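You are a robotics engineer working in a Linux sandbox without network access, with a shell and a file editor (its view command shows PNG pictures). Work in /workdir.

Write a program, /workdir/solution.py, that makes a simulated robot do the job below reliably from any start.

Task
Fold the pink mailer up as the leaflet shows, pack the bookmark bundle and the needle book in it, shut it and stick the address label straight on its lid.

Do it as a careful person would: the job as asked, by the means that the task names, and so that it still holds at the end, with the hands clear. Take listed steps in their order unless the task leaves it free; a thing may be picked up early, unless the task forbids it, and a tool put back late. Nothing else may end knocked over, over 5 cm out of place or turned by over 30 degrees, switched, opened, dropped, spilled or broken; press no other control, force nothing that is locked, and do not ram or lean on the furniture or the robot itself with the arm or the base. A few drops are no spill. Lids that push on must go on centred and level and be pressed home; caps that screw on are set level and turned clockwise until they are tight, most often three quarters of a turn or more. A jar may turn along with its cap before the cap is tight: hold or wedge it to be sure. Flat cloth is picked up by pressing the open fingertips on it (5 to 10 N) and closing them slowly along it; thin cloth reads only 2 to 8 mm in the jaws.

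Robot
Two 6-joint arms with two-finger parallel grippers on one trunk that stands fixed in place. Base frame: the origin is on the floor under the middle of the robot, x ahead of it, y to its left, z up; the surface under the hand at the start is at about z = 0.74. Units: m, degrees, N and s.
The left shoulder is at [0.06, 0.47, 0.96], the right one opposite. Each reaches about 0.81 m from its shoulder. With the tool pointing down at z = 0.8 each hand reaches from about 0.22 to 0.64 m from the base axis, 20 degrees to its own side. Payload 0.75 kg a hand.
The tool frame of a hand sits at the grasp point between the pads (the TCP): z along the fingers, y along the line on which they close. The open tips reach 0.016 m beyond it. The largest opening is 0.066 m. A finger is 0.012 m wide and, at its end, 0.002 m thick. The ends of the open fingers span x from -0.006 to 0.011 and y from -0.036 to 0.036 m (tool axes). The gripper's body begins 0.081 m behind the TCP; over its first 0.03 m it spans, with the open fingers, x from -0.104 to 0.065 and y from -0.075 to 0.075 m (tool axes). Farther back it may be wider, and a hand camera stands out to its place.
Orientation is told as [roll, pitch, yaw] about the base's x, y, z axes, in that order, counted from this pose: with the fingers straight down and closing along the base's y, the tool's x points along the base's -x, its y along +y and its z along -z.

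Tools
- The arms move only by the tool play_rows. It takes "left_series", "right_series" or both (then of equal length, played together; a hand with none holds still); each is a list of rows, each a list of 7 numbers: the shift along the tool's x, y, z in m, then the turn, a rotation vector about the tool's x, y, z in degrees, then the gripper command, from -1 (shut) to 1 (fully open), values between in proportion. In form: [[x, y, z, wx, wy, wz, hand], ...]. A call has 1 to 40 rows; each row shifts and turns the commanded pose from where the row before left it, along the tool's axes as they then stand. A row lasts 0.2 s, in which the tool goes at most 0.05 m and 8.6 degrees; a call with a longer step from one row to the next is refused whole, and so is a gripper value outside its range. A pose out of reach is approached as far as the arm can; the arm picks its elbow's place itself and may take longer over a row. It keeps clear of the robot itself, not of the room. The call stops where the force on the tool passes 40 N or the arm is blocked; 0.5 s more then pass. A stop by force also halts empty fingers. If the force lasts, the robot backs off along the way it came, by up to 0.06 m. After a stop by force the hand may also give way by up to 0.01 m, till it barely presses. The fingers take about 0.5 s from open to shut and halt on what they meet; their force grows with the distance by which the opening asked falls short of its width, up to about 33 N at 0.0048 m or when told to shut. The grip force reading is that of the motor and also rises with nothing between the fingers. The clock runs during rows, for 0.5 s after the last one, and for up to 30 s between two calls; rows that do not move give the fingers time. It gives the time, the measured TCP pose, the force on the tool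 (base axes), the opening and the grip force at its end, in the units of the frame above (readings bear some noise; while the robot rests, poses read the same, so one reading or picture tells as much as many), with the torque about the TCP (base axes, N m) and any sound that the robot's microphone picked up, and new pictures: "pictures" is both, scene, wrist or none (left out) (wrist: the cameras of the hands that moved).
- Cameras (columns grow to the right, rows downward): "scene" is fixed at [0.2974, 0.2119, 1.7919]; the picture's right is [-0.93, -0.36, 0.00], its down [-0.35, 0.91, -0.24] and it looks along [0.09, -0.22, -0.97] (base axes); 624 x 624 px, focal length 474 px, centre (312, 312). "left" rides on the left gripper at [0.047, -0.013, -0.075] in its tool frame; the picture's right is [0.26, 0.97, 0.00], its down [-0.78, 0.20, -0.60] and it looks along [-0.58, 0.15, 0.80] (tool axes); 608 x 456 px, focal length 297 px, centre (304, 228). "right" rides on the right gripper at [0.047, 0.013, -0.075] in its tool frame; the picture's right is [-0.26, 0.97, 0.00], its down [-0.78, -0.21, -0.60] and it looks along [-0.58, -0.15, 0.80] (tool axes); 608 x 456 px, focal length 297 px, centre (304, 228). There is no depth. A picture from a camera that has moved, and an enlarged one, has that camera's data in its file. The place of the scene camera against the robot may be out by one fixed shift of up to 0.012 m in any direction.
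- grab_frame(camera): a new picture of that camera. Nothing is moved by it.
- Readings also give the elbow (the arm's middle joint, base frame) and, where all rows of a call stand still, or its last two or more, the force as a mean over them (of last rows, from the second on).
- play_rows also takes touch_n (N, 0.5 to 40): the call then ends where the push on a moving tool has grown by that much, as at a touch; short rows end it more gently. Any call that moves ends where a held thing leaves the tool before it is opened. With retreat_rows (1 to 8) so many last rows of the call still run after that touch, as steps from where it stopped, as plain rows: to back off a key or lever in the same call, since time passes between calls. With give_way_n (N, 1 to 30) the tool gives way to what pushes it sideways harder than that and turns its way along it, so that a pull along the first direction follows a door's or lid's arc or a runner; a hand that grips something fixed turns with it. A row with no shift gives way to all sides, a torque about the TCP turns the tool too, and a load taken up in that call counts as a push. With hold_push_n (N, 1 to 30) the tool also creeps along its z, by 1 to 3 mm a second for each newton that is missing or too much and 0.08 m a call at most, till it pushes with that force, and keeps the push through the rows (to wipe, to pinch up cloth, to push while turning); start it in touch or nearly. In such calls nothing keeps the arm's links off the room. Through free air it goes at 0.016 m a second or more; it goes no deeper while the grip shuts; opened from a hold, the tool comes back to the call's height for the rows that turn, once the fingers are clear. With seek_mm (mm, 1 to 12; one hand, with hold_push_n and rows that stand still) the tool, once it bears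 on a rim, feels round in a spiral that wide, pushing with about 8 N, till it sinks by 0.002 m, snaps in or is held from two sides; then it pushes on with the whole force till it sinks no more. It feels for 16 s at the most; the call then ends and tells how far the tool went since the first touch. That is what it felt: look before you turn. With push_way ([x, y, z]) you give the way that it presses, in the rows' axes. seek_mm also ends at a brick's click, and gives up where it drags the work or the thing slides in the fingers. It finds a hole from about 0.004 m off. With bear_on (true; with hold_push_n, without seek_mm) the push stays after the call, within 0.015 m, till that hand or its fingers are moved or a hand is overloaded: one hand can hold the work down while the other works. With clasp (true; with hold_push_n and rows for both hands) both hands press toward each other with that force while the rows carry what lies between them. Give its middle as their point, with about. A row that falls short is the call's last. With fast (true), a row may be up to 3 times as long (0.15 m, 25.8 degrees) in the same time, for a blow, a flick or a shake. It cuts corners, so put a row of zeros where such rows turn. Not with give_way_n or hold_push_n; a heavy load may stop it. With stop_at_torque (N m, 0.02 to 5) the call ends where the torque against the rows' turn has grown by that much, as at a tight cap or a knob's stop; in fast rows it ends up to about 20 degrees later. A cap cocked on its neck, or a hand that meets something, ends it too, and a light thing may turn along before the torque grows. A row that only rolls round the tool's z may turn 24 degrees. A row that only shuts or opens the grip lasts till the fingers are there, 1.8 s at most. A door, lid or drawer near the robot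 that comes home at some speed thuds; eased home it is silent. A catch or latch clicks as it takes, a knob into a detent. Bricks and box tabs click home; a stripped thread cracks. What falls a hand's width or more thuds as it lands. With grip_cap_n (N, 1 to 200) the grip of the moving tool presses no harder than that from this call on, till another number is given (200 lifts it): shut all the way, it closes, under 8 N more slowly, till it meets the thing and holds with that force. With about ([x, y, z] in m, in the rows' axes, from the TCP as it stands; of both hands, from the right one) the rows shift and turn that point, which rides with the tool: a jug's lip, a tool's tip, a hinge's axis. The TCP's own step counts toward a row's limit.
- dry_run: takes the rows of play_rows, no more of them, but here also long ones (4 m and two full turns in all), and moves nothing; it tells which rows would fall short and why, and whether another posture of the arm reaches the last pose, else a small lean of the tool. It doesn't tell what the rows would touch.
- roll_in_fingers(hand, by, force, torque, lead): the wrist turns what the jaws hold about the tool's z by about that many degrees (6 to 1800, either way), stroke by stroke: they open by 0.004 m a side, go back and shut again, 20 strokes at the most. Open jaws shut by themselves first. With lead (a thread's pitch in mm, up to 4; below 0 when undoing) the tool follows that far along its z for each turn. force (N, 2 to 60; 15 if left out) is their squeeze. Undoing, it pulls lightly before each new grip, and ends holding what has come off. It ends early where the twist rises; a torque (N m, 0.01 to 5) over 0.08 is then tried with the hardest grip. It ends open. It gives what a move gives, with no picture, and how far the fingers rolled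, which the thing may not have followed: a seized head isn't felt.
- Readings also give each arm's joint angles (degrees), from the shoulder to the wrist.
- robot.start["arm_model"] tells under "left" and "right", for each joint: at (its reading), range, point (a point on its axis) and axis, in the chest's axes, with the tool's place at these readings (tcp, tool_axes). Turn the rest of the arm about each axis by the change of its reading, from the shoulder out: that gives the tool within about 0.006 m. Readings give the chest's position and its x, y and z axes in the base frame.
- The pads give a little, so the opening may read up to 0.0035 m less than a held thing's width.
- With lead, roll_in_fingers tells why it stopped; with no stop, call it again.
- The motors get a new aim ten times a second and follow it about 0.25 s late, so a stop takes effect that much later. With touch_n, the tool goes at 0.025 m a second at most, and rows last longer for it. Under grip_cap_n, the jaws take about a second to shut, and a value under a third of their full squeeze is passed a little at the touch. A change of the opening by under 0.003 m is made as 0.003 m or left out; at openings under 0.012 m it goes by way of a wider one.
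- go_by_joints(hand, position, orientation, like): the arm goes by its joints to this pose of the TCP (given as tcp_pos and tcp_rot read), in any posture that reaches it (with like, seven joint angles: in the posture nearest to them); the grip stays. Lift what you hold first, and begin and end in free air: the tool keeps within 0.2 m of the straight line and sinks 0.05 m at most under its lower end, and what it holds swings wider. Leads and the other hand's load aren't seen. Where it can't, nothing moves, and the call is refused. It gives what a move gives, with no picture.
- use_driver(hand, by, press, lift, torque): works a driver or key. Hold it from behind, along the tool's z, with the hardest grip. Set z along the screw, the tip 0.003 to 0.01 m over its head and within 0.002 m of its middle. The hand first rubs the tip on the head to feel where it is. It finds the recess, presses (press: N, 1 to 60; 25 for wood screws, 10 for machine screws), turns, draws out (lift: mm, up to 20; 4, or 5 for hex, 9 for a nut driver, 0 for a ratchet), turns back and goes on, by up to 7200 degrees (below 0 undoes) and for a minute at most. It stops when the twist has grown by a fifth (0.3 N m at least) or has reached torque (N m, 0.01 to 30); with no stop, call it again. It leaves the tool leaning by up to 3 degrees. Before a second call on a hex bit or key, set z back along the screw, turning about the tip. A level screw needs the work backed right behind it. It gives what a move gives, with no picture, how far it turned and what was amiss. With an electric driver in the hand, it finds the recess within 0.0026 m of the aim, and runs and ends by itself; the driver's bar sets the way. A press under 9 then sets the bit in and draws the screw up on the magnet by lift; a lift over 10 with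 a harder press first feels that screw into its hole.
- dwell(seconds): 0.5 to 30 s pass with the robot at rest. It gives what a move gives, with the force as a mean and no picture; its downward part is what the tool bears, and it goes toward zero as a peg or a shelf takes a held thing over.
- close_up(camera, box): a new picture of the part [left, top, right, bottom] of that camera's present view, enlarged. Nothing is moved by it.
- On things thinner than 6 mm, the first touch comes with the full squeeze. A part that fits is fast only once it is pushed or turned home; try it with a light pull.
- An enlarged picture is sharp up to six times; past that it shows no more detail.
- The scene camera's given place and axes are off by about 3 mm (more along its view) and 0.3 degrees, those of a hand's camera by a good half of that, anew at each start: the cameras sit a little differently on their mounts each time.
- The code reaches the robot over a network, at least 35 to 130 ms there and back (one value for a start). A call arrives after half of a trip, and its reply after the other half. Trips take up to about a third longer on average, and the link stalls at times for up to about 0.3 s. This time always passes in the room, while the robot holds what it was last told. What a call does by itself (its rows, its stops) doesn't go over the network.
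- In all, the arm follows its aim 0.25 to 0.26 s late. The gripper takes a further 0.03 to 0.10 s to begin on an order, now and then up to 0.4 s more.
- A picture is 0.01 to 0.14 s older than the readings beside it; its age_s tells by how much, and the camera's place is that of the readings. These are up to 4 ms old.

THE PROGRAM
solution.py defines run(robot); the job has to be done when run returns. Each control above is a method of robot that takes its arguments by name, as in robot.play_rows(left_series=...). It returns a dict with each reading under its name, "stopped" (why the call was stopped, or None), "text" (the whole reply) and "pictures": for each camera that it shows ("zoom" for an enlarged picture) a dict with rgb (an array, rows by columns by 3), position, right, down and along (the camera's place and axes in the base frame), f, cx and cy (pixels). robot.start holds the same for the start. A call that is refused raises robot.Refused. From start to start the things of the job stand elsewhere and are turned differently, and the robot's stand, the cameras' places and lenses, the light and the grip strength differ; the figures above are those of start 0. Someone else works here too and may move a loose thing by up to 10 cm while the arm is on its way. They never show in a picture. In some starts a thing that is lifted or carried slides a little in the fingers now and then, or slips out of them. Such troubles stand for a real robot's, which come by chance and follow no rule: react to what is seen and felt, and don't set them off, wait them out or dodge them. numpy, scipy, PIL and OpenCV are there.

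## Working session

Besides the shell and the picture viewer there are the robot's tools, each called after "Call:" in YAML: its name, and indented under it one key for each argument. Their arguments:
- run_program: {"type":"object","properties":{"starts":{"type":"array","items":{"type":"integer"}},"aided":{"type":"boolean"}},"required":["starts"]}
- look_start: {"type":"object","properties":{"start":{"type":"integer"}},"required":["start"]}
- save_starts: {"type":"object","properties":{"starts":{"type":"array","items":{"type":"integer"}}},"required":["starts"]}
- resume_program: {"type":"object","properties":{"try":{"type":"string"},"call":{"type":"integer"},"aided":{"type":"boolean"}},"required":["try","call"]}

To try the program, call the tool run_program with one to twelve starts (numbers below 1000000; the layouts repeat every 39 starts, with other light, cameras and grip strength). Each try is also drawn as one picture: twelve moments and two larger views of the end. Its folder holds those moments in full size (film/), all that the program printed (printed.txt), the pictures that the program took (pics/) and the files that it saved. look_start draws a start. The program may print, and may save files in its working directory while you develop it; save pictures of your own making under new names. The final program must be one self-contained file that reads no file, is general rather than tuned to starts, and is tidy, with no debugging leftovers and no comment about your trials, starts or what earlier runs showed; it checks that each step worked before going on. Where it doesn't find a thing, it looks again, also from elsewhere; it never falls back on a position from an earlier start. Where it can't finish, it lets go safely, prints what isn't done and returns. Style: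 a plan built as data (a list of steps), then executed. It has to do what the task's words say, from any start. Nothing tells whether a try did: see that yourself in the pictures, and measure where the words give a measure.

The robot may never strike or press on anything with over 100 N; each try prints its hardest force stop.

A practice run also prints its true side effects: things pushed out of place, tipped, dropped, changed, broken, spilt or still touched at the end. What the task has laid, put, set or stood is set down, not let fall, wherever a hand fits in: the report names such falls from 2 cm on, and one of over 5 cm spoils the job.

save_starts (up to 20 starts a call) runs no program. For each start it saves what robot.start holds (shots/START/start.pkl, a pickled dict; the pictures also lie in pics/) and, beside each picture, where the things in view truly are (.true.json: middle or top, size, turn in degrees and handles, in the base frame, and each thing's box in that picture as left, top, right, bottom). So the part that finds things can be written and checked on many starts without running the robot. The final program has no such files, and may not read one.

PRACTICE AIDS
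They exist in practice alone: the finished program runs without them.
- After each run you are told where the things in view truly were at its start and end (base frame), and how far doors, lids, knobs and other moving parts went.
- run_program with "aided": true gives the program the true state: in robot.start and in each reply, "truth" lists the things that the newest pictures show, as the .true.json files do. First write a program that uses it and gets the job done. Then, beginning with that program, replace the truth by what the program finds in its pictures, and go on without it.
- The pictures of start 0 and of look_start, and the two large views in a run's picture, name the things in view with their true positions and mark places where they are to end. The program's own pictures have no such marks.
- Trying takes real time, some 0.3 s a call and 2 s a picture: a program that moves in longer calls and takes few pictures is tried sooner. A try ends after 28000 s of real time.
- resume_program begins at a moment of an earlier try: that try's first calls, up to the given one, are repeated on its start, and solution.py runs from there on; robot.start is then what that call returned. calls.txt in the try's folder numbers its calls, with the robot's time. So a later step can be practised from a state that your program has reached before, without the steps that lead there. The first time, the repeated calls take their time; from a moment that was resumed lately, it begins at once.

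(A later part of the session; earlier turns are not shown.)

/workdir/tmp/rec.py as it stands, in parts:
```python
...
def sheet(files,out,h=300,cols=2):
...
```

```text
truly, at the end (base frame, m): pink mailer middle [0.389, 0.036, 0.741], turned -78.0 degrees; address label middle [0.393, 0.017, 0.8], turned -76.0 degrees; label feeder middle [0.394, -0.284, 0.777], turned -74.0 degrees; white order tray middle [0.482, 0.446, 0.746], turned -176.0 degrees; pink mailer left wall top middle [0.37, 0.121, 0.8], turned to 93.4 degrees (shut 90.0, open 0.0); pink mailer left outer wall middle [0.369, 0.124, 0.771], turned to 89.5 degrees (shut 90.0, open 0.0); pink mailer left inner wall middle [0.371, 0.117, 0.771], turned to 85.9 degrees (shut 90.0, open 0.0); yellow t-shirt middle [0.6, -0.529, 0.78], its own corners (two of the hem, then the upper outer ends) [[0.587, -0.56, 0.751], [0.597, -0.502, 0.747], [0.571, -0.444, 0.746], [0.654, -0.58, 0.746]], the middle of its top edge [0.604, -0.487, 0.791], 17% lying open; pink mailer right front ear middle [0.379, -0.056, 0.77], turned to 89.4 degrees (shut 90.0, open 0.0); pink mailer right wall top middle [0.408, -0.05, 0.8], turned to 93.4 degrees (shut 90.0, open 0.0); pink mailer right outer wall middle [0.409, -0.053, 0.771], turned to 89.5 degrees (shut 90.0, open 0.0); pink mailer right inner wall middle [0.407, -0.046, 0.771], turned to 85.9 degrees (shut 90.0, open 0.0); pink mailer lid middle [0.389, 0.036, 0.798], turned to 91.5 degrees (shut 90.0, open 0.0); pink mailer right lid wing middle [0.407, -0.041, 0.777], turned to 93.0 degrees (shut 90.0, open 0.0); pink mailer back wall middle [0.439, 0.047, 0.771], turned to 91.2 degrees (shut 90.0, open 0.0); pink mailer tuck flap middle [0.341, 0.025, 0.77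], turned to 88.1 degrees (shut 90.0, open 0.0)
truly, parts that move: pink mailer front wall turns from 90 (shut) to 0 (open) degrees: 0 at the start, 0 to 147.5 on the way, 89.3 at the end; pink mailer right front ear turns from 90 (shut) to 0 (open) degrees: -0 at the start, -30.2 to 160.2 on the way, 89.4 at the end; pink mailer right outer wall turns from 90 (shut) to 0 (open) degrees: -0 at the start, -7.5 to 90.6 on the way, 89.5 at the end; pink mailer left inner wall turns from 90 (shut) to 0 (open) degrees: -0 at the start, -0 to 112.7 on the way, 85.9 at the end; pink mailer left front ear turns from 90 (shut) to 0 (open) degrees: -0 at the start, -31.7 to 166.1 on the way, 89.4 at the end; pink mailer right wall top turns from 90 (shut) to 0 (open) degrees: -0 at the start, -0.4 to 98.5 on the way, 93.4 at the end; pink mailer left wall top turns from 90 (shut) to 0 (open) degrees: -0 at the start, -0.8 to 95.7 on the way, 93.4 at the end; pink mailer right inner wall turns from 90 (shut) to 0 (open) degrees: -0 at the start, -0 to 118.9 on the way, 85.9 at the end
Done: find the things.
Done: raise the back wall.
Done: stand the back wall up.
Done: raise the front wall.
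Done: stand the front wall up.
Done: fold the left front ear in.
Trouble: the mailer has moved.
Done: fold the left back ear in.
Done: raise the left side.
Done: roll the left side in and lock it.
Done: fold the right front ear in.
Done: fold the right back ear in.
Done: raise the right side.
Done: roll the right side in and lock it.
Done: bend the tuck flap.
Done: fold the right wing in.
Done: fold the left wing in.
Done: set the mailer out for packing.
Done: pack the bookmark bundle.
Done: pack the needle book.
Done: shut the lid.
Done: peel the label off its feeder.
Done: lay the label on the lid.
Done: let go of the label.
Done: rub the label down.
Done: take the hands away.

start 140: the program ran to its end; ended at 1273 s after 874 calls; force stops 0; side effects: none; picture: runs/105_start140/film.png
truly, at the start (base frame, m): pink mailer middle [0.277, -0.027, 0.741], turned -113.0 degrees; bookmark bundle middle [0.473, 0.371, 0.753], turned -16.0 degrees; pink mailer inside top [0.28, -0.029, 0.743], turned -113.0 degrees; needle book middle [0.441, 0.271, 0.753], turned -22.0 degrees; address label middle [0.319, -0.408, 0.815], turned -83.0 degrees; pink mailer right lid wing middle [0.385, -0.183, 0.741], turned to 0.0 degrees (shut 90.0, open 0.0); pink mailer lid middle [0.425, -0.09, 0.741], turned to -0.0 degrees (shut 90.0, open 0.0); pink mailer right back ear middle [0.307, -0.16, 0.741], turned to 0.0 degrees (shut 90.0, open 0.0); pink mailer back wall middle [0.352, -0.059, 0.741], turned to -0.0 degrees (shut 90.0, open 0.0); pink mailer tuck flap middle [0.494, -0.12, 0.741], turned to -0.0 degrees (shut 90.0, open 0.0); pink mailer right outer wall middle [0.23, -0.138, 0.741], turned to -0.0 degrees (shut 90.0, open 0.0);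 pink mailer right wall top middle [0.217, -0.169, 0.741], turned to -0.0 degrees (shut 90.0, open 0.0); pink mailer left lid wing middle [0.464, 0.003, 0.741], turned to 0.0 degrees (shut 90.0, open 0.0); pink mailer left inner wall middle [0.349, 0.143, 0.741], turned to -0.0 degrees (shut 90.0, open 0.0); pink mailer right inner wall middle [0.204, -0.198, 0.741], turned to -0.0 degrees (shut 90.0, open 0.0); pink mailer left back ear middle [0.393, 0.043, 0.741], turned to 0.0 degrees (shut 90.0, open 0.0)
truly, at the end (base frame, m): pink mailer middle [0.363, 0.023, 0.741], turned -81.0 degrees; address label middle [0.366, 0.002, 0.8], turned -80.0 degrees; label feeder middle [0.366, -0.402, 0.777], turned -83.0 degrees; white order tray middle [0.456, 0.318, 0.746], turned -18.0 degrees; pink mailer left wall top middle [0.349, 0.109, 0.8], turned to 93.3 degrees (shut 90.0, open 0.0); pink mailer left outer wall middle [0.348, 0.112, 0.771], turned to 89.5 degrees (shut 90.0, open 0.0); pink mailer left front ear middle [0.32, 0.104, 0.77], turned to 89.4 degrees (shut 90.0, open 0.0); pink mailer left inner wall middle [0.349, 0.105, 0.771], turned to 86.0 degrees (shut 90.0, open 0.0); pink mailer left lid wing middle [0.352, 0.099, 0.777], turned to 95.6 degrees (shut 90.0, open 0.0); yellow t-shirt middle [0.5, -0.63, 0.78], its own corners (two of the hem, then the upper outer ends) [[0.487, -0.66, 0.751], [0.496, -0.602, 0.747], [0.471, -0.544, 0.746], [0.554, -0.68, 0.746]], the middle of its top edge [0.504, -0.587, 0.791], 17% lying open; pink mailer right wall top middle [0.377, -0.064, 0.8], turned to 93.1 degrees (shut 90.0, open 0.0); pink mailer right front ear middle [0.348, -0.069, 0.77], turned to 89.4 degrees (shut 90.0, open 0.0); pink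 mailer right outer wall middle [0.378, -0.067, 0.771], turned to 89.5 degrees (shut 90.0, open 0.0); pink mailer right inner wall middle [0.377, -0.06, 0.771], turned to 86.2 degrees (shut 90.0, open 0.0); pink mailer right lid wing middle [0.377, -0.055, 0.777], turned to 92.7 degrees (shut 90.0, open 0.0); pink mailer lid middle [0.364, 0.023, 0.798], turned to 91.5 degrees (shut 90.0, open 0.0)
truly, parts that move: pink mailer right lid wing turns from 90 (shut) to 0 (open) degrees: 0 at the start, 0 to 159.3 on the way, 92.7 at the end; pink mailer lid turns from 90 (shut) to 0 (open) degrees: -0 at the start, -59.8 to 91.5 on the way, 91.5 at the end; pink mailer right back ear turns from 90 (shut) to 0 (open) degrees: 0 at the start, -59 to 163.6 on the way, 89.5 at the end; pink mailer back wall turns from 90 (shut) to 0 (open) degrees: -0 at the start, -0.1 to 155 on the way, 91.2 at the end; pink mailer tuck flap turns from 90 (shut) to 0 (open) degrees: -0 at the start, -0 to 120.1 on the way, 88.1 at the end; pink mailer right outer wall turns from 90 (shut) to 0 (open) degrees: -0 at the start, -7 to 90.6 on the way, 89.5 at the end; pink mailer right wall top turns from 90 (shut) to 0 (open) degrees: -0 at the start, -0.4 to 98.5 on the way, 93.1 at the end; pink mailer left lid wing turns from 90 (shut) to 0 (open) degrees: 0 at the start, -0.6 to 164.2 on the way, 95.6 at the end
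Done: find the things.
Done: raise the back wall.
Done: stand the back wall up.
Done: raise the front wall.
Done: stand the front wall up.
Done: fold the left front ear in.
Done: fold the left back ear in.
Done: raise the left side.
Done: roll the left side in and lock it.
Done: fold the right front ear in.
Done: fold the right back ear in.
Done: raise the right side.
Done: roll the right side in and lock it.
Done: bend the tuck flap.
Done: fold the right wing in.
Done: fold the left wing in.
Done: set the mailer out for packing.
Done: pack the bookmark bundle.
Done: pack the needle book.
Done: shut the lid.
Done: peel the label off its feeder.
Done: lay the label on the lid.
Done: let go of the label.
Done: rub the label down.
Done: take the hands away.

start 143: the program ran to its end; ended at 1279 s after 897 calls; force stops 0; side effects: none; picture: runs/105_start143/film.png
truly, at the start (base frame, m): pink mailer middle [0.316, -0.057, 0.741], turned -108.0 degrees; bookmark bundle middle [0.485, 0.452, 0.753], turned 20.0 degrees; pink mailer inside top [0.32, -0.058, 0.743], turned -108.0 degrees; needle book middle [0.518, 0.353, 0.753], turned 14.0 degrees; address label middle [0.366, -0.325, 0.815], turned -91.0 degrees; white order tray middle [0.502, 0.4, 0.746], turned 18.0 degrees; pink mailer left inner wall middle [0.373, 0.12, 0.741], turned to -0.0 degrees (shut 90.0, open 0.0); pink mailer left wall top middle [0.363, 0.089, 0.741], turned to -0.0 degrees (shut 90.0, open 0.0); pink mailer front wall middle [0.24, -0.032, 0.741], turned to 0.0 degrees (shut 90.0, open 0.0); pink mailer left outer wall middle [0.353, 0.058, 0.741], turned to -0.0 degrees (shut 90.0, open 0.0); pink mailer back wall middle [0.394, -0.081, 0.741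], turned to -0.0 degrees (shut 90.0, open 0.0); pink mailer right front ear middle [0.207, -0.137, 0.741], turned to -0.0 degrees (shut 90.0, open 0.0); pink mailer right outer wall middle [0.279, -0.171, 0.741], turned to -0.0 degrees (shut 90.0, open 0.0); pink mailer left front ear middle [0.274, 0.073, 0.741], turned to -0.0 degrees (shut 90.0, open 0.0); pink mailer right wall top middle [0.269, -0.203, 0.741], turned to -0.0 degrees (shut 90.0, open 0.0); pink mailer right back ear middle [0.358, -0.186, 0.741], turned to 0.0 degrees (shut 90.0, open 0.0)
truly, at the end (base frame, m): pink mailer middle [0.362, 0.04, 0.741], turned -78.0 degrees; address label middle [0.365, 0.021, 0.8], turned -78.0 degrees; label feeder middle [0.412, -0.327, 0.777], turned -90.0 degrees; white order tray middle [0.502, 0.4, 0.746], turned 18.0 degrees; pink mailer left wall top middle [0.344, 0.126, 0.8], turned to 93.2 degrees (shut 90.0, open 0.0); pink mailer left outer wall middle [0.343, 0.129, 0.771], turned to 89.5 degrees (shut 90.0, open 0.0); pink mailer left inner wall middle [0.345, 0.122, 0.771], turned to 86.1 degrees (shut 90.0, open 0.0); pink mailer left front ear middle [0.315, 0.12, 0.77], turned to 89.5 degrees (shut 90.0, open 0.0); pink mailer left lid wing middle [0.347, 0.117, 0.777], turned to 93.8 degrees (shut 90.0, open 0.0); yellow t-shirt middle [0.55, -0.58, 0.78], its own corners (two of the hem, then the upper outer ends) [[0.537, -0.61, 0.751], [0.546, -0.552, 0.747], [0.521, -0.494, 0.746], [0.604, -0.63, 0.746]], the middle of its top edge [0.554, -0.537, 0.791], 17% lying open; pink mailer right wall top middle [0.379, -0.046, 0.8], turned to 93.9 degrees (shut 90.0, open 0.0); pink mailer right front ear middle [0.351, -0.051, 0.77], turned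 to 89.4 degrees (shut 90.0, open 0.0); pink mailer lid middle [0.362, 0.04, 0.798], turned to 91.5 degrees (shut 90.0, open 0.0); pink mailer right outer wall middle [0.38, -0.049, 0.771], turned to 89.6 degrees (shut 90.0, open 0.0); pink mailer right inner wall middle [0.379, -0.042, 0.771], turned to 85.4 degrees (shut 90.0, open 0.0); pink mailer back wall middle [0.412, 0.051, 0.771], turned to 91.2 degrees (shut 90.0, open 0.0)
truly, parts that move: pink mailer left inner wall turns from 90 (shut) to 0 (open) degrees: -0 at the start, -0 to 117.9 on the way, 86.1 at the end; pink mailer left wall top turns from 90 (shut) to 0 (open) degrees: -0 at the start, -0.4 to 98.3 on the way, 93.2 at the end; pink mailer front wall turns from 90 (shut) to 0 (open) degrees: 0 at the start, 0 to 146.9 on the way, 89.3 at the end; pink mailer left outer wall turns from 90 (shut) to 0 (open) degrees: -0 at the start, -2 to 90.5 on the way, 89.5 at the end; pink mailer back wall turns from 90 (shut) to 0 (open) degrees: -0 at the start, -0.1 to 154.8 on the way, 91.2 at the end; pink mailer right front ear turns from 90 (shut) to 0 (open) degrees: -0 at the start, -27.9 to 160.7 on the way, 89.4 at the end; pink mailer right outer wall turns from 90 (shut) to 0 (open) degrees: -0 at the start, -7.9 to 90.5 on the way, 89.6 at the end; pink mailer left front ear turns from 90 (shut) to 0 (open) degrees: -0 at the start, -29.5 to 165.4 on the way, 89.5 at the end
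Done: find the things.
Done: raise the back wall.
Done: stand the back wall up.
Done: raise the front wall.
Done: stand the front wall up.
Done: fold the left front ear in.
Done: fold the left back ear in.
Done: raise the left side.
Done: roll the left side in and lock it.
Done: fold the right front ear in.
Done: fold the right back ear in.
Done: raise the right side.
Done: roll the right side in and lock it.
Done: bend the tuck flap.
Done: fold the right wing in.
Done: fold the left wing in.
Done: set the mailer out for packing.
Done: pack the bookmark bundle.
Done: pack the needle book.
Done: shut the lid.
Done: peel the label off its feeder.
Done: lay the label on the lid.
Done: let go of the label.
Done: rub the label down.
Done: take the hands away.
```

```bash
cd /workdir; ls runs/105_start110 runs/105_start110/film; ls runs/105_start110/pics | tail -12; tail -12 runs/105_start110/calls.txt
```

```text
runs/105_start110:
calls.txt
film
film.png
pics
printed.txt
solution.py

runs/105_start110/film:
00_0s.png
01_37s.png
02_73s.png
03_109s.png
04_176s.png
05_248s.png
06_422s.png
07_584s.png
08_763s.png
09_891s.png
10_1042s.png
11_1215s.png
872_left.json
872_left.png
873_zoom.json
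873_zoom.png
874_left.json
874_left.png
875_right.json
875_right.png
876_zoom.json
876_zoom.png
877_left.json
877_left.png
810 1205.5 s play_rows
811 1207.3 s play_rows
812 1208.4 s play_rows
813 1209.4 s play_rows
814 1210.4 s play_rows
815 1210.6 s grab_frame
816 1210.7 s close_up
817 1210.9 s grab_frame
818 1211.1 s grab_frame
819 1211.3 s close_up
820 1211.5 s grab_frame
821 1215.1 s play_rows
```

View /workdir/runs/105_start116/film.png

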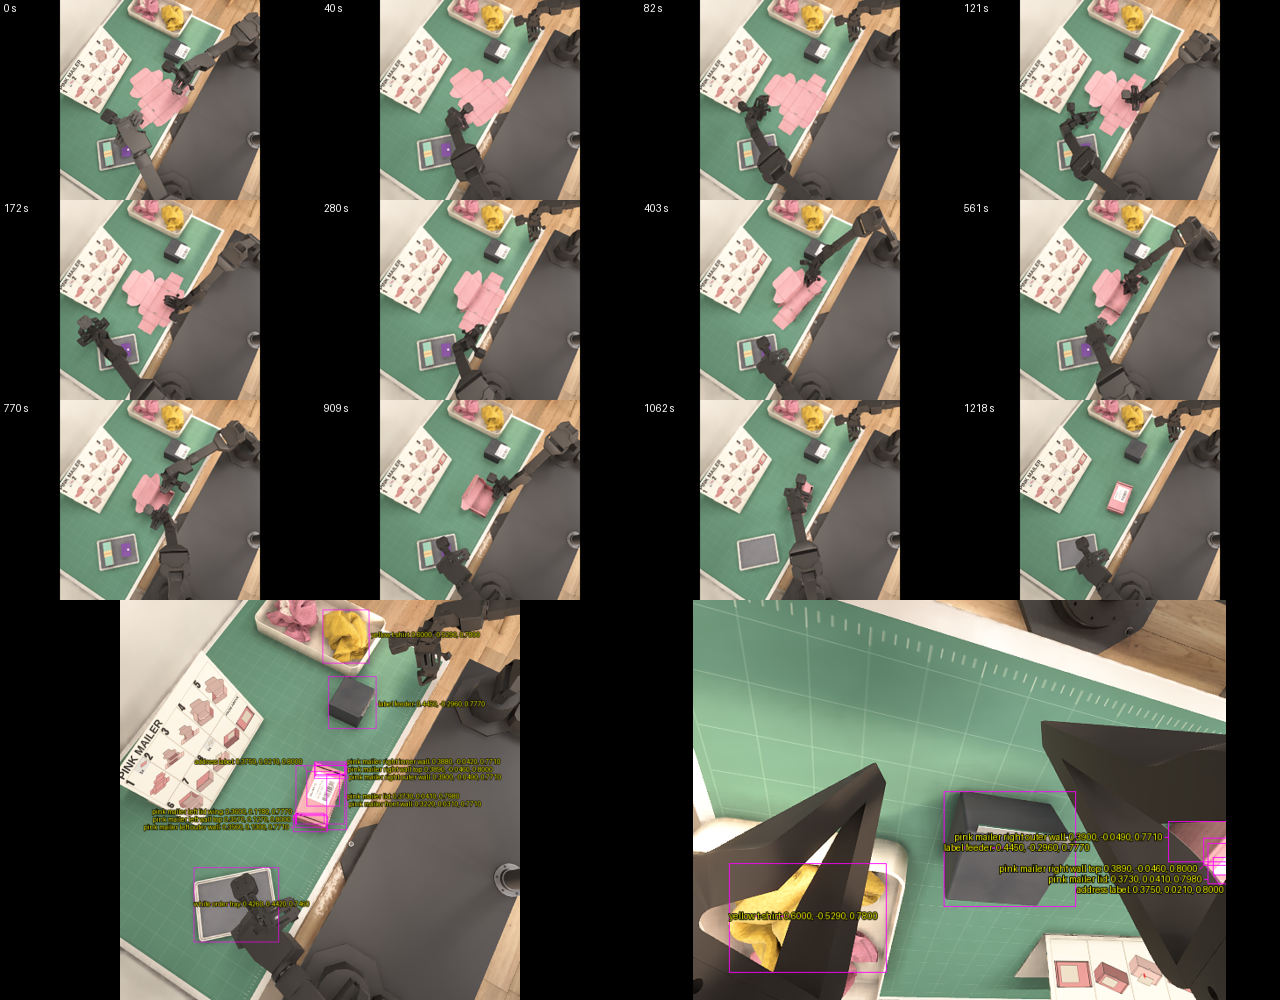

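```bash
cd /workdir && cat > tmp/ends.py <<'E'
"""python3 tmp/ends.py RUN -> tmp/sheet.png (label close-ups), tmp/sheet2.png (packed, before shutting)"""
import sys,glob,cv2,numpy as np,os,re
def pinkbox(im):
    f=cv2.GaussianBlur(im.astype('f4'),(0,0),1); b,g,r=np.log(f+12).transpose(2,0,1); m=((r+b-2*g>.12)&(r>b)).astype('u1')
    m=cv2.morphologyEx(m,cv2.MORPH_CLOSE,np.ones((25,25),'u1')); n,l,st,c=cv2.connectedComponentsWithStats(m); k=1+np.argmax(st[1:,4]); x,y,w,h,_=st[k]; s=int(max(w,h)*.62); cx,cy=x+w//2,y+h//2
    im=cv2.copyMakeBorder(im,s,s,s,s,0); return im[cy:cy+2*s,cx:cx+2*s]
def purple(im):
    f=cv2.GaussianBlur(im.astype('f4'),(0,0),1); b,g,r=np.log(f+12).transpose(2,0,1); return ((r+b-2*g>.35)&(r<b)&(f.max(2)>50)).sum()
A=[];B=[]
for d in sorted(glob.glob(f'/workdir/runs/{int(sys.argv[1]):03d}_start*')):
    def key(p): return int(os.path.basename(p).split('_')[0])
    L=sorted(glob.glob(d+'/pics/*_left.png'),key=key); Z=sorted(glob.glob(d+'/pics/*_zoom.png'),key=key)
    a=cv2.resize(pinkbox(cv2.imread(L[-1])),(320,320),interpolation=cv2.INTER_CUBIC)
    best=None
    for p in L[::-1][:40]:
        im=cv2.imread(p)
        if purple(im)>4500: best=im; break
    b=cv2.resize(best if best is not None else np.zeros((456,608,3),'u1'),(320,240))
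    for im,out in((a,A),(b,B)): cv2.putText(im,d.split('_')[-1],(4,16),0,.55,(0,255,255),2); out.append(im)
for ims,name in((A,'sheet'),(B,'sheet2')):
    ims+= [np.zeros_like(ims[0])]*(-len(ims)%4); cv2.imwrite(f'/workdir/tmp/{name}.png',np.vstack([np.hstack(ims[i:i+4]) for i in range(0,len(ims),4)]))
E
python3 tmp/ends.py 105
```

```text
(no output)
```

View /workdir/tmp/sheet.png

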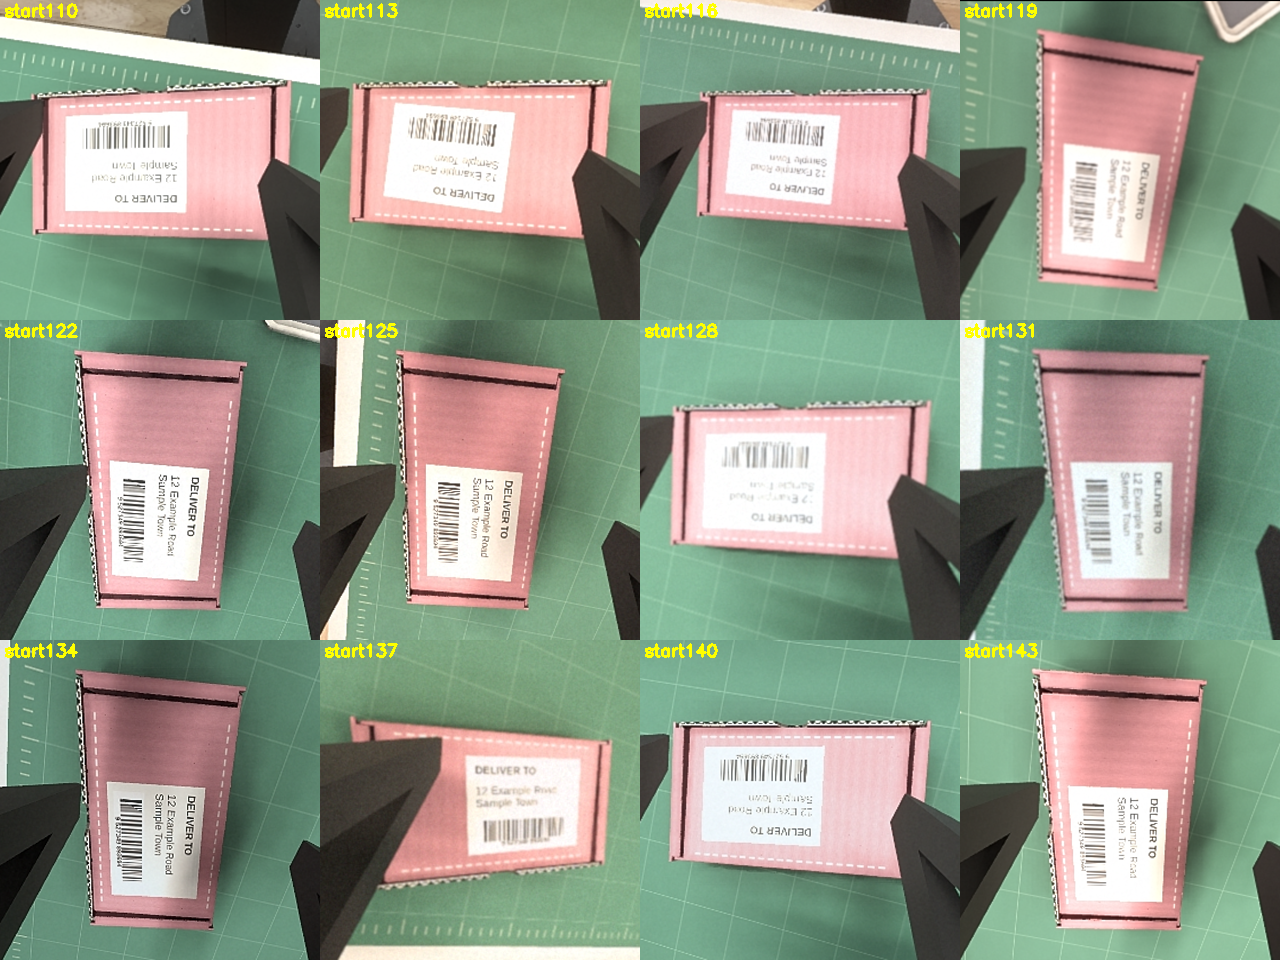

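View /workdir/tmp/sheet2.png

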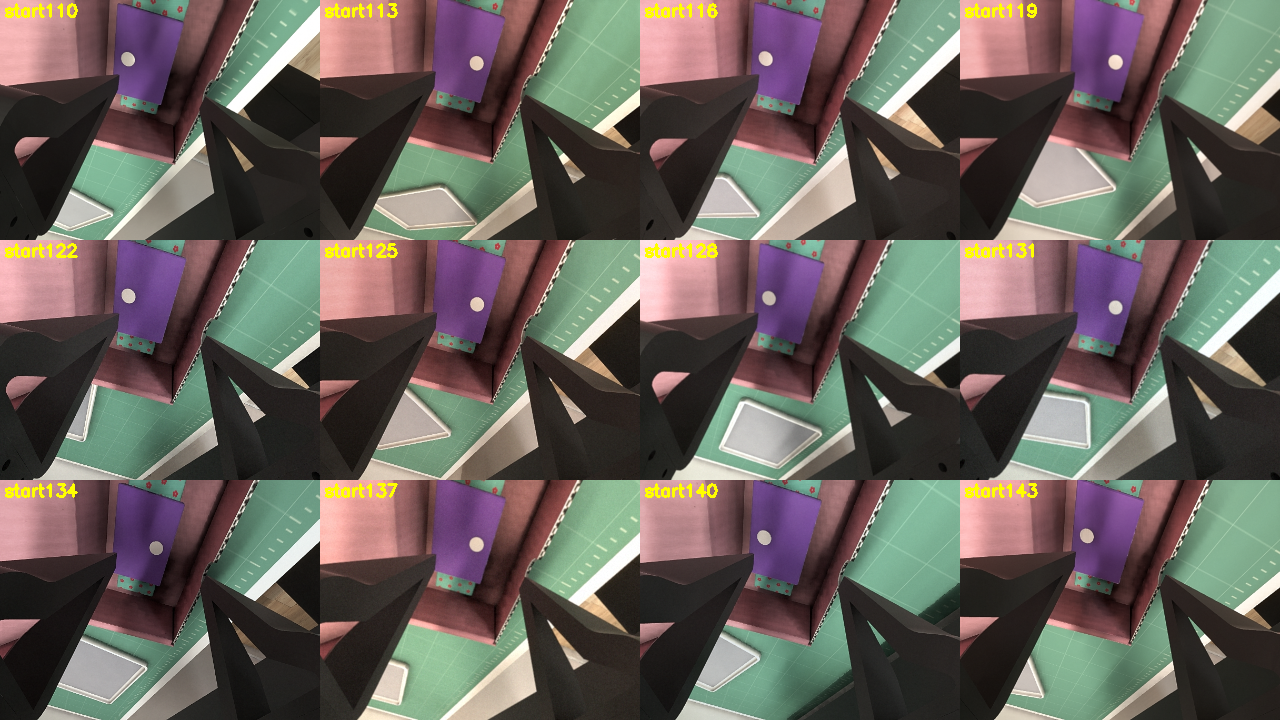

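```bash
cd /workdir && for d in runs/099_start* runs/091_start* runs/089_start* runs/087_start* runs/080_start*; do grep -q "label on" $d/log.txt || continue; echo "${d##*/} $(awk '/== 20/{p=1} p' $d/log.txt | grep 'label plan\|thing label\|label held\|label on' | cut -d' ' -f3- | sed 's/thing label //; s/label //; s/ z[0-9]*.*//' | tr '\n' '|')"; done | cut -c1-230
```

```text
099_start102 plan 16 0 1 50|err(-6.7,5.7,0.7)|err(-1.4,8.1,-0.9)|held 0.75 (0.9,0.8,4.6)|== 21 lay the on the lid|err(-3.5,6.6,0.7)|on 1.0 (-2.5,-3.0,-1.8)|err(-3.4,6.2,0.5)|on 1.0 (-2.4,-3.0,-1.9)|
099_start39 plan 16 20 1 40|err(-0.2,-6.4,-0.7)|err(2.8,-0.6,0.3)|held 0.65 (6.7,4.4,5.6)|== 21 lay the on the lid|err(0.6,2.6,-0.1)|on 0.7 (-3.6,-4.4,-2.4)|err(0.3,-2.9,-0.4)|on 1.0 (-3.3,-4.9,-2.7)|
099_start44 plan 16 0 -1 65|err(-2.1,8.3,-0.1)|err(-1.9,4.9,-0.5)|held 0.75 (3.5,-1.5,6.2)|== 21 lay the on the lid|err(-5.2,3.6,0.3)|on 1.0 (-3.0,-3.0,-1.8)|err(-4.7,2.7,0.2)|on 1.0 (-3.2,-3.7,-1.9)|
099_start47 plan 16 0 1 50|err(-1.1,2.7,0.1)|err(0.7,2.2,-1.2)|held 0.65 (1.0,-6.0,0.2)|== 21 lay the on the lid|err(-1.3,2.3,-0.2)|on 0.98 (-1.4,-3.7,-2.0)|err(-1.8,1.4,0.3)|on 1.0 (-1.8,-3.8,-1.4)|
099_start51 plan 16 -20 1 50|err(3.8,-2.8,-0.1)|err(2.2,0.2,-3.8)|held 0.92 (-1.0,-1.7,-1.0)|== 21 lay the on the lid|err(-2.0,-1.0,-0.5)|on 1.0 (0.6,-4.5,0.6)|err(-0.2,-0.5,0.2)|on 1.0 (-0.8,-4.2,1.2)|
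099_start53 plan 16 0 -1 50|err(3.5,-1.5,-0.8)|err(2.3,3.9,-3.0)|held 0.95 (1.1,3.8,1.3)|== 21 lay the on the lid|err(1.3,3.3,0.6)|on 0.9 (-1.7,-4.3,1.4)|err(1.5,3.6,0.2)|on 0.95 (-1.8,-4.1,0.9)|
099_start55 plan 16 0 1 50|err(5.7,-3.0,-1.0)|err(2.8,-1.3,-4.0)|held 0.57 (0.9,-0.0,1.6)|== 21 lay the on the lid|err(2.1,-2.5,-0.6)|on 1.0 (0.0,-3.8,1.7)|err(1.2,-3.0,-1.4)|on 1.0 (0.0,-3.8,1.0)|
099_start60 plan 16 -20 1 65|err(0.4,4.2,-0.3)|err(-0.9,6.4,-3.5)|held 0.9 (-2.2,-2.0,1.2)|== 21 lay the on the lid|err(-1.2,4.6,-0.2)|on 1.0 (-0.7,-3.8,1.5)|err(-1.6,4.4,-0.7)|on 1.0 (-0.7,-4.3,1.0)|
099_start61 plan 16 -20 1 55|err(3.2,0.0,-0.3)|err(4.6,2.1,-3.5)|held 0.9 (2.0,-2.3,0.1)|== 21 lay the on the lid|err(4.9,1.3,-0.9)|on 1.0 (1.3,-3.0,0.7)|err(4.2,1.1,-1.0)|on 1.0 (0.9,-3.1,0.5)|
099_start70 plan 16 0 1 50|err(5.9,-2.0,-0.1)|err(5.8,0.9,-1.6)|held 0.75 (-0.8,-1.8,4.3)|== 21 lay the on the lid|err(5.0,-1.1,-0.8)|on 0.98 (-1.5,-0.9,-1.5)|err(4.5,0.1,-0.6)|on 0.98 (-2.0,-0.8,-1.4)|
099_start72 plan 16 -20 1 60|err(-0.9,-0.7,-0.1)|err(4.0,0.2,-3.3)|held 0.92 (6.4,-3.7,-1.0)|== 21 lay the on the lid|err(3.9,1.0,-1.4)|on 0.68 (-1.0,1.5,0.2)|err(3.4,1.5,0.2)|on 0.52 (-1.4,2.1,0.8)|
099_start79 plan 11 20 1 35|err(-0.4,3.5,0.2)|err(5.6,3.0,-3.2)|held 0.7 (1.4,-0.2,2.2)|== 21 lay the on the lid|err(5.6,2.9,1.1)|on 0.7 (-2.4,2.3,2.3)|err(0.3,3.1,0.4)|on 0.9 (-3.8,2.2,1.6)|
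091_start34 plan 16 0 1 50|err(-1.6,-0.5,-0.1)|err(0.1,3.3,-1.8)|held 0.65 (2.2,1.1,4.7)|== 21 lay the on the lid|err(-1.9,1.8,-1.1)|on 1.0 (-2.9,-4.3,-2.3)|err(-2.5,2.2,-1.2)|on 1.0 (-3.2,-3.8,-2.4)|
091_start35 plan 16 0 1 50|err(4.9,-2.6,-0.4)|err(3.9,0.1,-5.2)|held 0.55 (-1.0,0.8,-7.2)|== 21 lay the on the lid|err(3.8,-1.0,0.1)|on 1.0 (-0.6,-1.4,-3.3)|err(3.2,-1.3,-1.3)|on 1.0 (-0.8,-1.5,-3.8)|
091_start37 plan 16 0 1 50|err(1.4,-2.0,-0.3)|err(-0.0,-1.6,4.0)|held 0.42 (1.7,-2.9,9.0)|== 21 lay the on the lid|err(0.1,-2.5,-0.9)|on 1.0 (1.9,-4.1,-0.5)|err(0.2,-3.3,0.1)|on 1.0 (2.0,-4.0,-0.5)|
091_start38 plan 16 0 1 50|err(2.1,11.2,-0.0)|err(6.1,12.9,0.2)|held 0.72 (1.8,0.4,7.4)|== 21 lay the on the lid|NOT DONE lay the on the lid|err(2.8,11.7,-0.3)|on 0.9 (-4.7,-4.7,-2.4)|err(2.4,12.9,-0.4)|on 0.92 (-4.7,-4.3,-2.5)|
091_start40 plan 16 0 -1 50|err(1.8,4.8,0.5)|err(4.1,5.0,-3.1)|held 0.8 (1.6,-0.3,0.6)|== 21 lay the on the lid|err(3.7,4.2,1.0)|on 1.0 (1.0,1.1,1.4)|err(3.7,4.4,1.6)|on 1.0 (1.0,0.8,2.1)|
091_start41 plan 16 -20 1 50|err(-0.9,0.6,-0.5)|err(-0.7,4.4,-3.3)|held 0.92 (3.6,1.2,-5.5)|== 21 lay the on the lid|err(-1.0,3.5,-0.1)|on 1.0 (0.8,-0.8,0.6)|err(-0.5,3.2,-0.6)|on 1.0 (0.8,-1.0,0.2)|
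091_start42 plan 16 -20 1 35|err(75.3,-24.6,-10.2)|plan 16 -20 1 50|err(-1.0,0.8,0.8)|err(-1.3,-1.0,-3.7)|held 0.88 (0.1,-1.2,-1.0)|== 21 lay the on the lid|err(-0.2,-0.7,0.4)|on 1.0 (0.7,-3.7,0.8)|err(-1.1,-0.2,0.1)|on 1.0 (0.4,-
089_start11 plan 16 -20 1 50|err(6.3,-13.0,-1.0)|err(2.9,-8.5,-3.4)|held 0.92 (-1.5,-0.0,-0.5)|== 21 lay the on the lid|err(3.4,-7.6,-1.1)|on 1.0 (1.7,-1.3,0.1)|err(3.1,-7.6,-1.8)|on 1.0 (1.5,-1.3,-0.5)|
089_start17 plan 16 -20 1 50|err(3.8,0.4,-0.1)|err(0.4,-0.2,-3.0)|held 0.92 (-2.5,-1.3,0.6)|== 21 lay the on the lid|err(0.4,0.1,-1.0)|on 1.0 (-2.2,-3.6,0.3)|err(0.7,0.1,-0.5)|on 1.0 (-2.2,-3.4,0.8)|
089_start19 plan 16 0 1 55|err(-8.7,0.4,1.2)|err(-8.1,0.8,1.0)|held 0.52 (4.6,0.5,4.5)|== 21 lay the on the lid|err(-8.5,-1.1,0.5)|on 1.0 (6.5,-1.3,-0.1)|err(-9.2,-0.8,0.1)|on 1.0 (6.2,-1.5,-0.4)|
089_start23 plan 16 -20 1 55|err(-4.0,13.1,0.5)|err(-5.5,9.9,-3.3)|held 0.9 (-0.7,-0.7,0.4)|== 21 lay the on the lid|err(-5.4,7.4,1.1)|on 1.0 (0.5,-4.7,1.9)|err(-5.8,8.1,0.9)|on 1.0 (0.3,-4.7,1.7)|
089_start25 plan 16 -20 -1 60|err(-1.7,3.8,0.2)|err(2.1,2.0,-3.7)|held 0.9 (-0.2,-0.5,0.9)|== 21 lay the on the lid|err(2.1,1.9,-0.3)|on 1.0 (-0.8,-2.4,1.0)|err(1.8,2.4,-0.3)|on 1.0 (-0.7,-2.5,0.9)|
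089_start27 plan 16 -20 1 50|err(1.4,3.8,0.3)|err(0.4,3.6,-2.2)|held 0.92 (1.8,-2.6,-4.0)|== 21 lay the on the lid|err(0.1,2.0,0.4)|on 1.0 (0.8,-1.8,-1.3)|err(-0.7,1.5,1.1)|on 1.0 (0.1,-2.0,-0.5)|
089_start29 plan 16 -20 -1 55|err(1.9,-4.3,0.0)|err(3.6,-3.4,-3.8)|held 0.9 (3.2,-0.9,-0.5)|== 21 lay the on the lid|err(3.8,-2.1,-0.2)|on 1.0 (0.0,-0.0,0.3)|err(3.7,-1.3,0.0)|on 1.0 (0.0,-0.0,0.6)|
089_start3 plan 16 -20 1 50|err(-0.9,0.3,0.9)|err(-1.7,-0.3,-2.9)|held 0.78 (0.1,-1.6,-5.8)|== 21 lay the on the lid|err(-1.0,-1.8,0.2)|on 0.95 (1.8,-3.2,0.2)|err(-1.6,-2.1,0.7)|on 1.0 (1.7,-3.0,0.6)|
089_start30 plan 16 -20 1 50|err(3.1,-3.5,0.8)|err(1.6,-5.4,-2.6)|held 0.92 (0.6,-3.6,-0.9)|== 21 lay the on the lid|err(0.9,-4.1,0.3)|on 1.0 (-0.4,-1.7,0.2)|err(0.6,-4.3,0.2)|on 1.0 (-0.8,-1.5,0.0)|
089_start32 plan 16 0 1 50|err(1.5,17.1,1.7)|err(-2.8,10.7,-0.2)|held 0.85 (2.5,-1.5,2.6)|== 21 lay the on the lid|err(-5.0,9.8,0.5)|on 1.0 (1.6,-1.8,-1.4)|err(-5.4,9.6,1.1)|on 1.0 (1.3,-1.8,-0.9)|
089_start34 plan 16 0 1 50|err(-2.0,-1.3,0.7)|err(-10.0,13.4,-9.4)|held 0.35 (-3.0,-13.5,-2.0)|== 21 lay the on the lid|NOT DONE lay the on the lid|NOT DONE lay the on the lid|NOT DONE lay the on the lid|NOT DONE lay the on the li
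089_start7 plan 16 0 1 50|err(-2.4,-4.3,-0.4)|err(-0.5,-0.5,-3.6)|held 0.88 (6.1,-2.0,0.8)|== 21 lay the on the lid|err(-0.6,-0.6,-0.3)|on 1.0 (4.1,-0.9,0.7)|err(-0.6,-0.6,-1.0)|on 1.0 (3.3,-0.7,0.9)|
087_start13 plan 16 0 1 50|err(-7.3,1.7,-0.0)|err(-4.1,4.3,-0.0)|held 0.82 (3.8,2.9,3.9)|== 21 lay the on the lid|err(-1.8,1.3,0.1)|on 0.95 (1.1,-2.6,-0.6)|err(-2.9,1.6,0.5)|on 0.92 (0.0,-2.5,-0.2)|
087_start18 plan 16 -20 1 50|err(0.3,-6.6,-1.2)|err(-0.4,-4.0,-4.2)|held 0.9 (-1.1,3.0,-1.1)|== 21 lay the on the lid|err(-0.4,-4.5,-0.1)|on 1.0 (0.8,-2.4,1.3)|err(-0.1,-5.0,-1.2)|on 1.0 (0.8,-2.7,1.0)|
087_start20 plan 16 -20 1 50|err(6.0,-4.2,0.0)|err(1.5,-2.9,-4.6)|held 0.6 (-5.4,-5.1,-0.3)|== 21 lay the on the lid|err(5.7,-4.2,-0.8)|on 1.0 (4.3,-0.6,0.4)|err(4.8,-4.0,-0.2)|on 1.0 (3.8,-0.3,1.1)|
087_start22 plan 2 20 1 50|err(3.4,0.4,-0.6)|err(3.7,2.3,-3.4)|held 0.85 (-1.7,-5.5,-0.3)|== 21 lay the on the lid|err(5.7,2.1,-0.2)|on 1.0 (-2.0,-2.9,1.1)|err(5.9,2.0,-0.6)|on 1.0 (-1.8,-3.1,0.8)|
087_start4 plan 16 0 -1 50|err(-1.6,6.7,0.2)|err(1.6,7.3,-2.4)|held 0.92 (2.4,-3.1,2.3)|== 21 lay the on the lid|err(0.9,6.6,0.5)|on 1.0 (2.2,-4.6,0.7)|err(0.9,7.1,0.3)|on 1.0 (1.8,-4.7,0.6)|
087_start6 plan 16 -20 1 50|err(-6.5,4.3,0.3)|err(-3.6,2.5,-3.6)|held 0.8 (2.6,0.8,1.0)|== 21 lay the on the lid|err(-3.6,2.0,0.5)|on 1.0 (1.7,0.7,1.8)|err(-3.3,1.2,0.7)|on 1.0 (1.7,0.5,1.9)|
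087_start8 plan 16 20 1 35|err(-0.8,3.5,-0.9)|err(0.2,1.7,-2.9)|held 0.75 (2.0,-4.0,2.0)|== 21 lay the on the lid|err(-0.6,0.3,0.3)|on 1.0 (0.8,-3.7,1.7)|err(-0.1,0.2,-0.1)|on 1.0 (0.8,-3.6,1.2)|
087_start9 plan 16 0 1 50|err(1.5,-2.8,-0.7)|err(-0.0,0.7,-3.4)|held 0.72 (-0.6,1.1,0.8)|== 21 lay the on the lid|err(-0.3,-0.7,0.2)|on 0.82 (1.7,-0.8,1.2)|err(-0.5,-0.7,-0.7)|on 1.0 (1.7,-0.9,0.3)|
080_start1 plan 16 0 -1 50|err(1.5,7.7,0.3)|err(1.8,6.4,-1.9)|held 0.57 (-2.4,-2.5,-0.4)|== 21 lay the on the lid|err(1.9,4.7,1.8)|on 1.0 (1.5,5.9,-1.9)|err(1.9,4.7,1.4)|on 1.0 (0.9,6.0,-2.3)|
080_start10 plan 16 -20 1 50|err(-0.0,-1.8,0.9)|err(-0.3,-4.9,-2.3)|held 0.9 (0.0,-5.5,-0.0)|== 21 lay the on the lid|err(-2.9,-2.9,1.0)|on 1.0 (-3.5,7.0,-1.6)|err(-1.8,-2.8,0.5)|on 1.0 (-3.3,7.2,-1.9)|
080_start15 plan 16 20 1 50|err(4.1,-5.5,-0.4)|err(2.7,2.7,-4.2)|held 0.6 (-1.2,2.9,-0.9)|== 21 lay the on the lid|err(3.9,1.3,-0.7)|on 0.98 (0.7,3.0,-1.0)|err(3.7,1.1,-0.7)|on 0.92 (0.7,2.8,-1.1)|
080_start28 plan 16 0 -1 55|err(-0.6,-2.3,0.3)|err(-1.5,-2.9,-2.8)|held 0.68 (2.2,-4.9,1.7)|== 21 lay the on the lid|err(0.0,-2.0,-0.2)|on 1.0 (2.5,7.9,-1.9)|err(0.0,-1.8,-0.3)|on 1.0 (2.5,8.0,-2.1)|
080_start36 plan 16 0 1 65|err(4.3,-6.3,-0.9)|err(2.1,1.2,-6.0)|held 0.65 (-2.0,-0.2,-2.6)|== 21 lay the on the lid|err(3.1,0.1,-1.3)|on 1.0 (3.0,3.9,0.4)|err(3.4,-0.3,-1.2)|on 1.0 (3.2,3.8,0.5)|
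080_start50 plan 16 -20 1 50|err(7.0,-14.1,-0.4)|err(2.9,-9.0,-3.7)|held 0.75 (-3.0,-0.5,0.4)|== 21 lay the on the lid|err(3.4,-8.0,-1.0)|on 1.0 (-0.1,4.2,-1.3)|err(2.6,-7.3,-1.0)|on 1.0 (-0.6,4.6,-1.3)|
080_start65 plan 16 0 1 50|err(6.1,-2.2,-0.3)|err(4.5,-3.4,-1.1)|held 0.65 (-3.7,-8.2,2.5)|== 21 lay the on the lid|err(5.4,-0.8,0.2)|on 1.0 (-0.4,9.1,-2.5)|err(5.6,-1.0,0.0)|on 1.0 (0.1,9.0,-2.7)|
```

```bash
cd /workdir && awk '/== 20/{p=1} p' runs/091_start38/log.txt | cut -c1-150; awk '/== 20/{p=1} p' runs/091_start35/log.txt | cut -c1-150; cat tmp/see.py
```

```text
838 1153 == 20 peel the label off its feeder
842 1157 look (0.7,0.3,-0.0) err(3.3,13.4,-0.0) 708/3
844 1157 thing feeder err(1.4,11.6,0.6) z815 0
844 1157 find feeder 0.64
844 1157 label plan 16 0 1 50
847 1164 by joints [-0.2  0.1  0.1 -0.5  0.4  0.8]
850 1167 thing label err(2.1,11.2,-0.0) z815 0
850 1167 again label 0.5 1 1
852 1172 label pinch 0.0
857 1180 peer left 24
862 1186 thing label err(6.1,12.9,0.2) z865 46
862 1186 label held 0.72 (1.8,0.4,7.4)
862 1186 == 21 lay the label on the lid
864 1186 look (-0.4,-0.5,0.3) err(3.0,12.9,0.3) 525/11
868 1190 look (-0.0,0.1,0.2) err(3.0,13.0,0.5) 486/8
870 1194 NOT DONE lay the label on the lid
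872 1194 look (-0.0,-0.8,-0.1) err(2.9,12.2,0.4) 522/15
876 1198 look (-0.1,0.7,0.3) err(2.8,12.9,0.7) 474/9
878 1202 == 22 let go of the label
878 1202 dab 8 (44, 35, 90)
893 1241 by joints [ 0.1  1.6  0.  -0.6 -0.3  1.1]
895 1246 peer left 24
901 1250 look (1.3,1.3,-0.5) err(4.0,13.2,0.1) 1092/10
903 1250 thing label err(2.8,11.7,-0.3) z800 3
903 1250 label on 0.9 (-4.7,-4.7,-2.4)
903 1250 == 23 rub the label down
903 1250 dab 16 (20, 15, 90)
915 1288 peer left 24
921 1293 look (-0.5,-0.2,0.0) err(3.5,13.0,0.1) 1102/8
923 1293 thing label err(2.4,12.9,-0.4) z800 3
923 1293 label on 0.92 (-4.7,-4.3,-2.5)
923 1293 == 24 take the hands away
924 1297 == end
867 1182 == 20 peel the label off its feeder
871 1186 look (0.1,0.1,-0.0) err(4.3,-0.9,-0.2) 786/8
873 1186 thing feeder err(2.9,-3.6,0.4) z815 0
873 1186 find feeder 0.75
873 1186 label plan 16 0 1 50
876 1194 by joints [-0.2  0.1 -0.1  0.3  0.3 -0.4]
879 1197 thing label err(4.9,-2.6,-0.4) z815 0
879 1197 again label 0.45 2 1
881 1201 label pinch 0.0
885 1208 peer left 24
890 1215 thing label err(3.9,0.1,-5.2) z865 46
890 1215 label held 0.55 (-1.0,0.8,-7.2)
890 1215 == 21 lay the label on the lid
892 1215 look (-0.4,-0.4,0.1) err(3.9,-1.2,-0.1) 451/1
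896 1218 look (0.2,-0.0,-0.1) err(4.1,-1.3,-0.2) 448/9
898 1223 == 22 let go of the label
898 1223 dab 2 (44, 35, 0)
913 1258 by joints [ 0.2  1.6 -0.1 -0.8 -0.4  1.1]
915 1263 peer left 24
921 1268 look (1.6,-1.5,0.6) err(4.2,-0.5,-0.6) 1133/13
923 1268 thing label err(3.8,-1.0,0.1) z801 3
923 1268 label on 1.0 (-0.6,-1.4,-3.3)
923 1268 == 23 rub the label down
923 1268 dab 16 (20, 15, 90)
935 1305 peer left 24
942 1309 look (-0.3,-0.1,0.0) err(3.9,-0.6,-0.6) 1149/8
944 1309 thing label err(3.2,-1.3,-1.3) z800 3
944 1309 label on 1.0 (-0.8,-1.5,-3.8)
944 1309 == 24 take the hands away
945 1313 == end
"""python3 tmp/see.py RUN.START height cols calls... : recorded views (new format), with the fit drawn if -f"""
from vt import *
def rload(f):
    d=pickle.load(open(f,'rb')); V=[]
    for c,T,doubt in d['views']:
        c['rgb']=cv2.imdecode(c['rgb'],1); v=View(c,T,(1,1)); v.doubt=doubt; V.append(v)
    return d,V
def rdir(a): return glob.glob(f'/workdir/runs/{int(a.split(".")[0]):03d}_start{a.split(".")[1]}')[0]
if __name__=='__main__':
    A=[a for a in sys.argv[1:] if a!='-f']; R=rdir(A[0]); h=int(A[1]); cols=int(A[2]); rows=[]
    for n in A[3:]:
        f=min(glob.glob(R+'/rec_*'),key=lambda f:abs(int(f.split('rec_')[1][:4])-int(n))); d,V=rload(f)
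        if '-f' in sys.argv and d['kind']=='look':
            fit=see_mailer(V,*d['args']); tf=true_folds(d['truth']); print(f[-13:],round(fit.explained),round(fit.stray),*[f'{ab(k)}={fit.folds[k]:.0f}/{v:.0f}' for k,v in tf.items() if abs(fit.folds[k]-v)>4]); r=draw(V,dict(pictures={i:v.picture for i,v in enumerate(V)}),fit,h)
        else:
            r=np.hstack([cv2.resize(v.picture['rgb'][...,::-1],None,fx=h/v.picture['rgb'].shape[0],fy=h/v.picture['rgb'].shape[0],interpolation=cv2.INTER_AREA) for v in V])
        r=np.pad(r,((0,0),(0,4*h),(0,0)))[:,:int(3.7*h)].copy(); cv2.putText(r,f.split('rec_')[1][:-4],(4,16),0,.55,(0,255,255),2); rows.append(r)
    while len(rows)%cols: rows.append(rows[0]*0)
    cv2.imwrite('/workdir/tmp/sheet.png',np.vstack([np.hstack(rows[i:i+cols]) for i in range(0,len(rows),cols)]))
```

```bash
cd /workdir && cat > tmp/lastpics.py <<'E'
"""python3 tmp/lastpics.py RUN.START cam first count cols -> tmp/sheet.png : the pictures of a camera counted from the end"""
import sys,glob,cv2,numpy as np,os
out=[]
for spec in sys.argv[2:]:
    run,cam,idx=spec.split(':'); d=glob.glob(f'/workdir/runs/{int(run.split(".")[0]):03d}_start{run.split(".")[1]}')[0]
    L=sorted(glob.glob(d+f'/pics/*_{cam}.png'),key=lambda p:int(os.path.basename(p).split('_')[0]))
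    for i in idx.split(','):
        p=L[int(i)]; im=cv2.imread(p); s=min(420/im.shape[1],315/im.shape[0]); im=cv2.resize(im,None,fx=s,fy=s,interpolation=cv2.INTER_AREA); im=np.pad(im,((0,315-im.shape[0]),(0,420-im.shape[1]),(0,0)))
        cv2.putText(im,run+' '+os.path.basename(p)[:-4],(4,16),0,.55,(0,255,255),2); out.append(im)
c=int(sys.argv[1]); out+=[out[0]*0]*(-len(out)%c); cv2.imwrite('/workdir/tmp/sheet.png',np.vstack([np.hstack(out[i:i+c]) for i in range(0,len(out),c)]))
E
python3 tmp/lastpics.py 3 91.38:left:-11,-9,-8,-7 91.35:left:-9,-7 105.113:left:-9,-7 105.110:left:-9,-7 99.44:left:-9,-7
```

```text
(no output)
```

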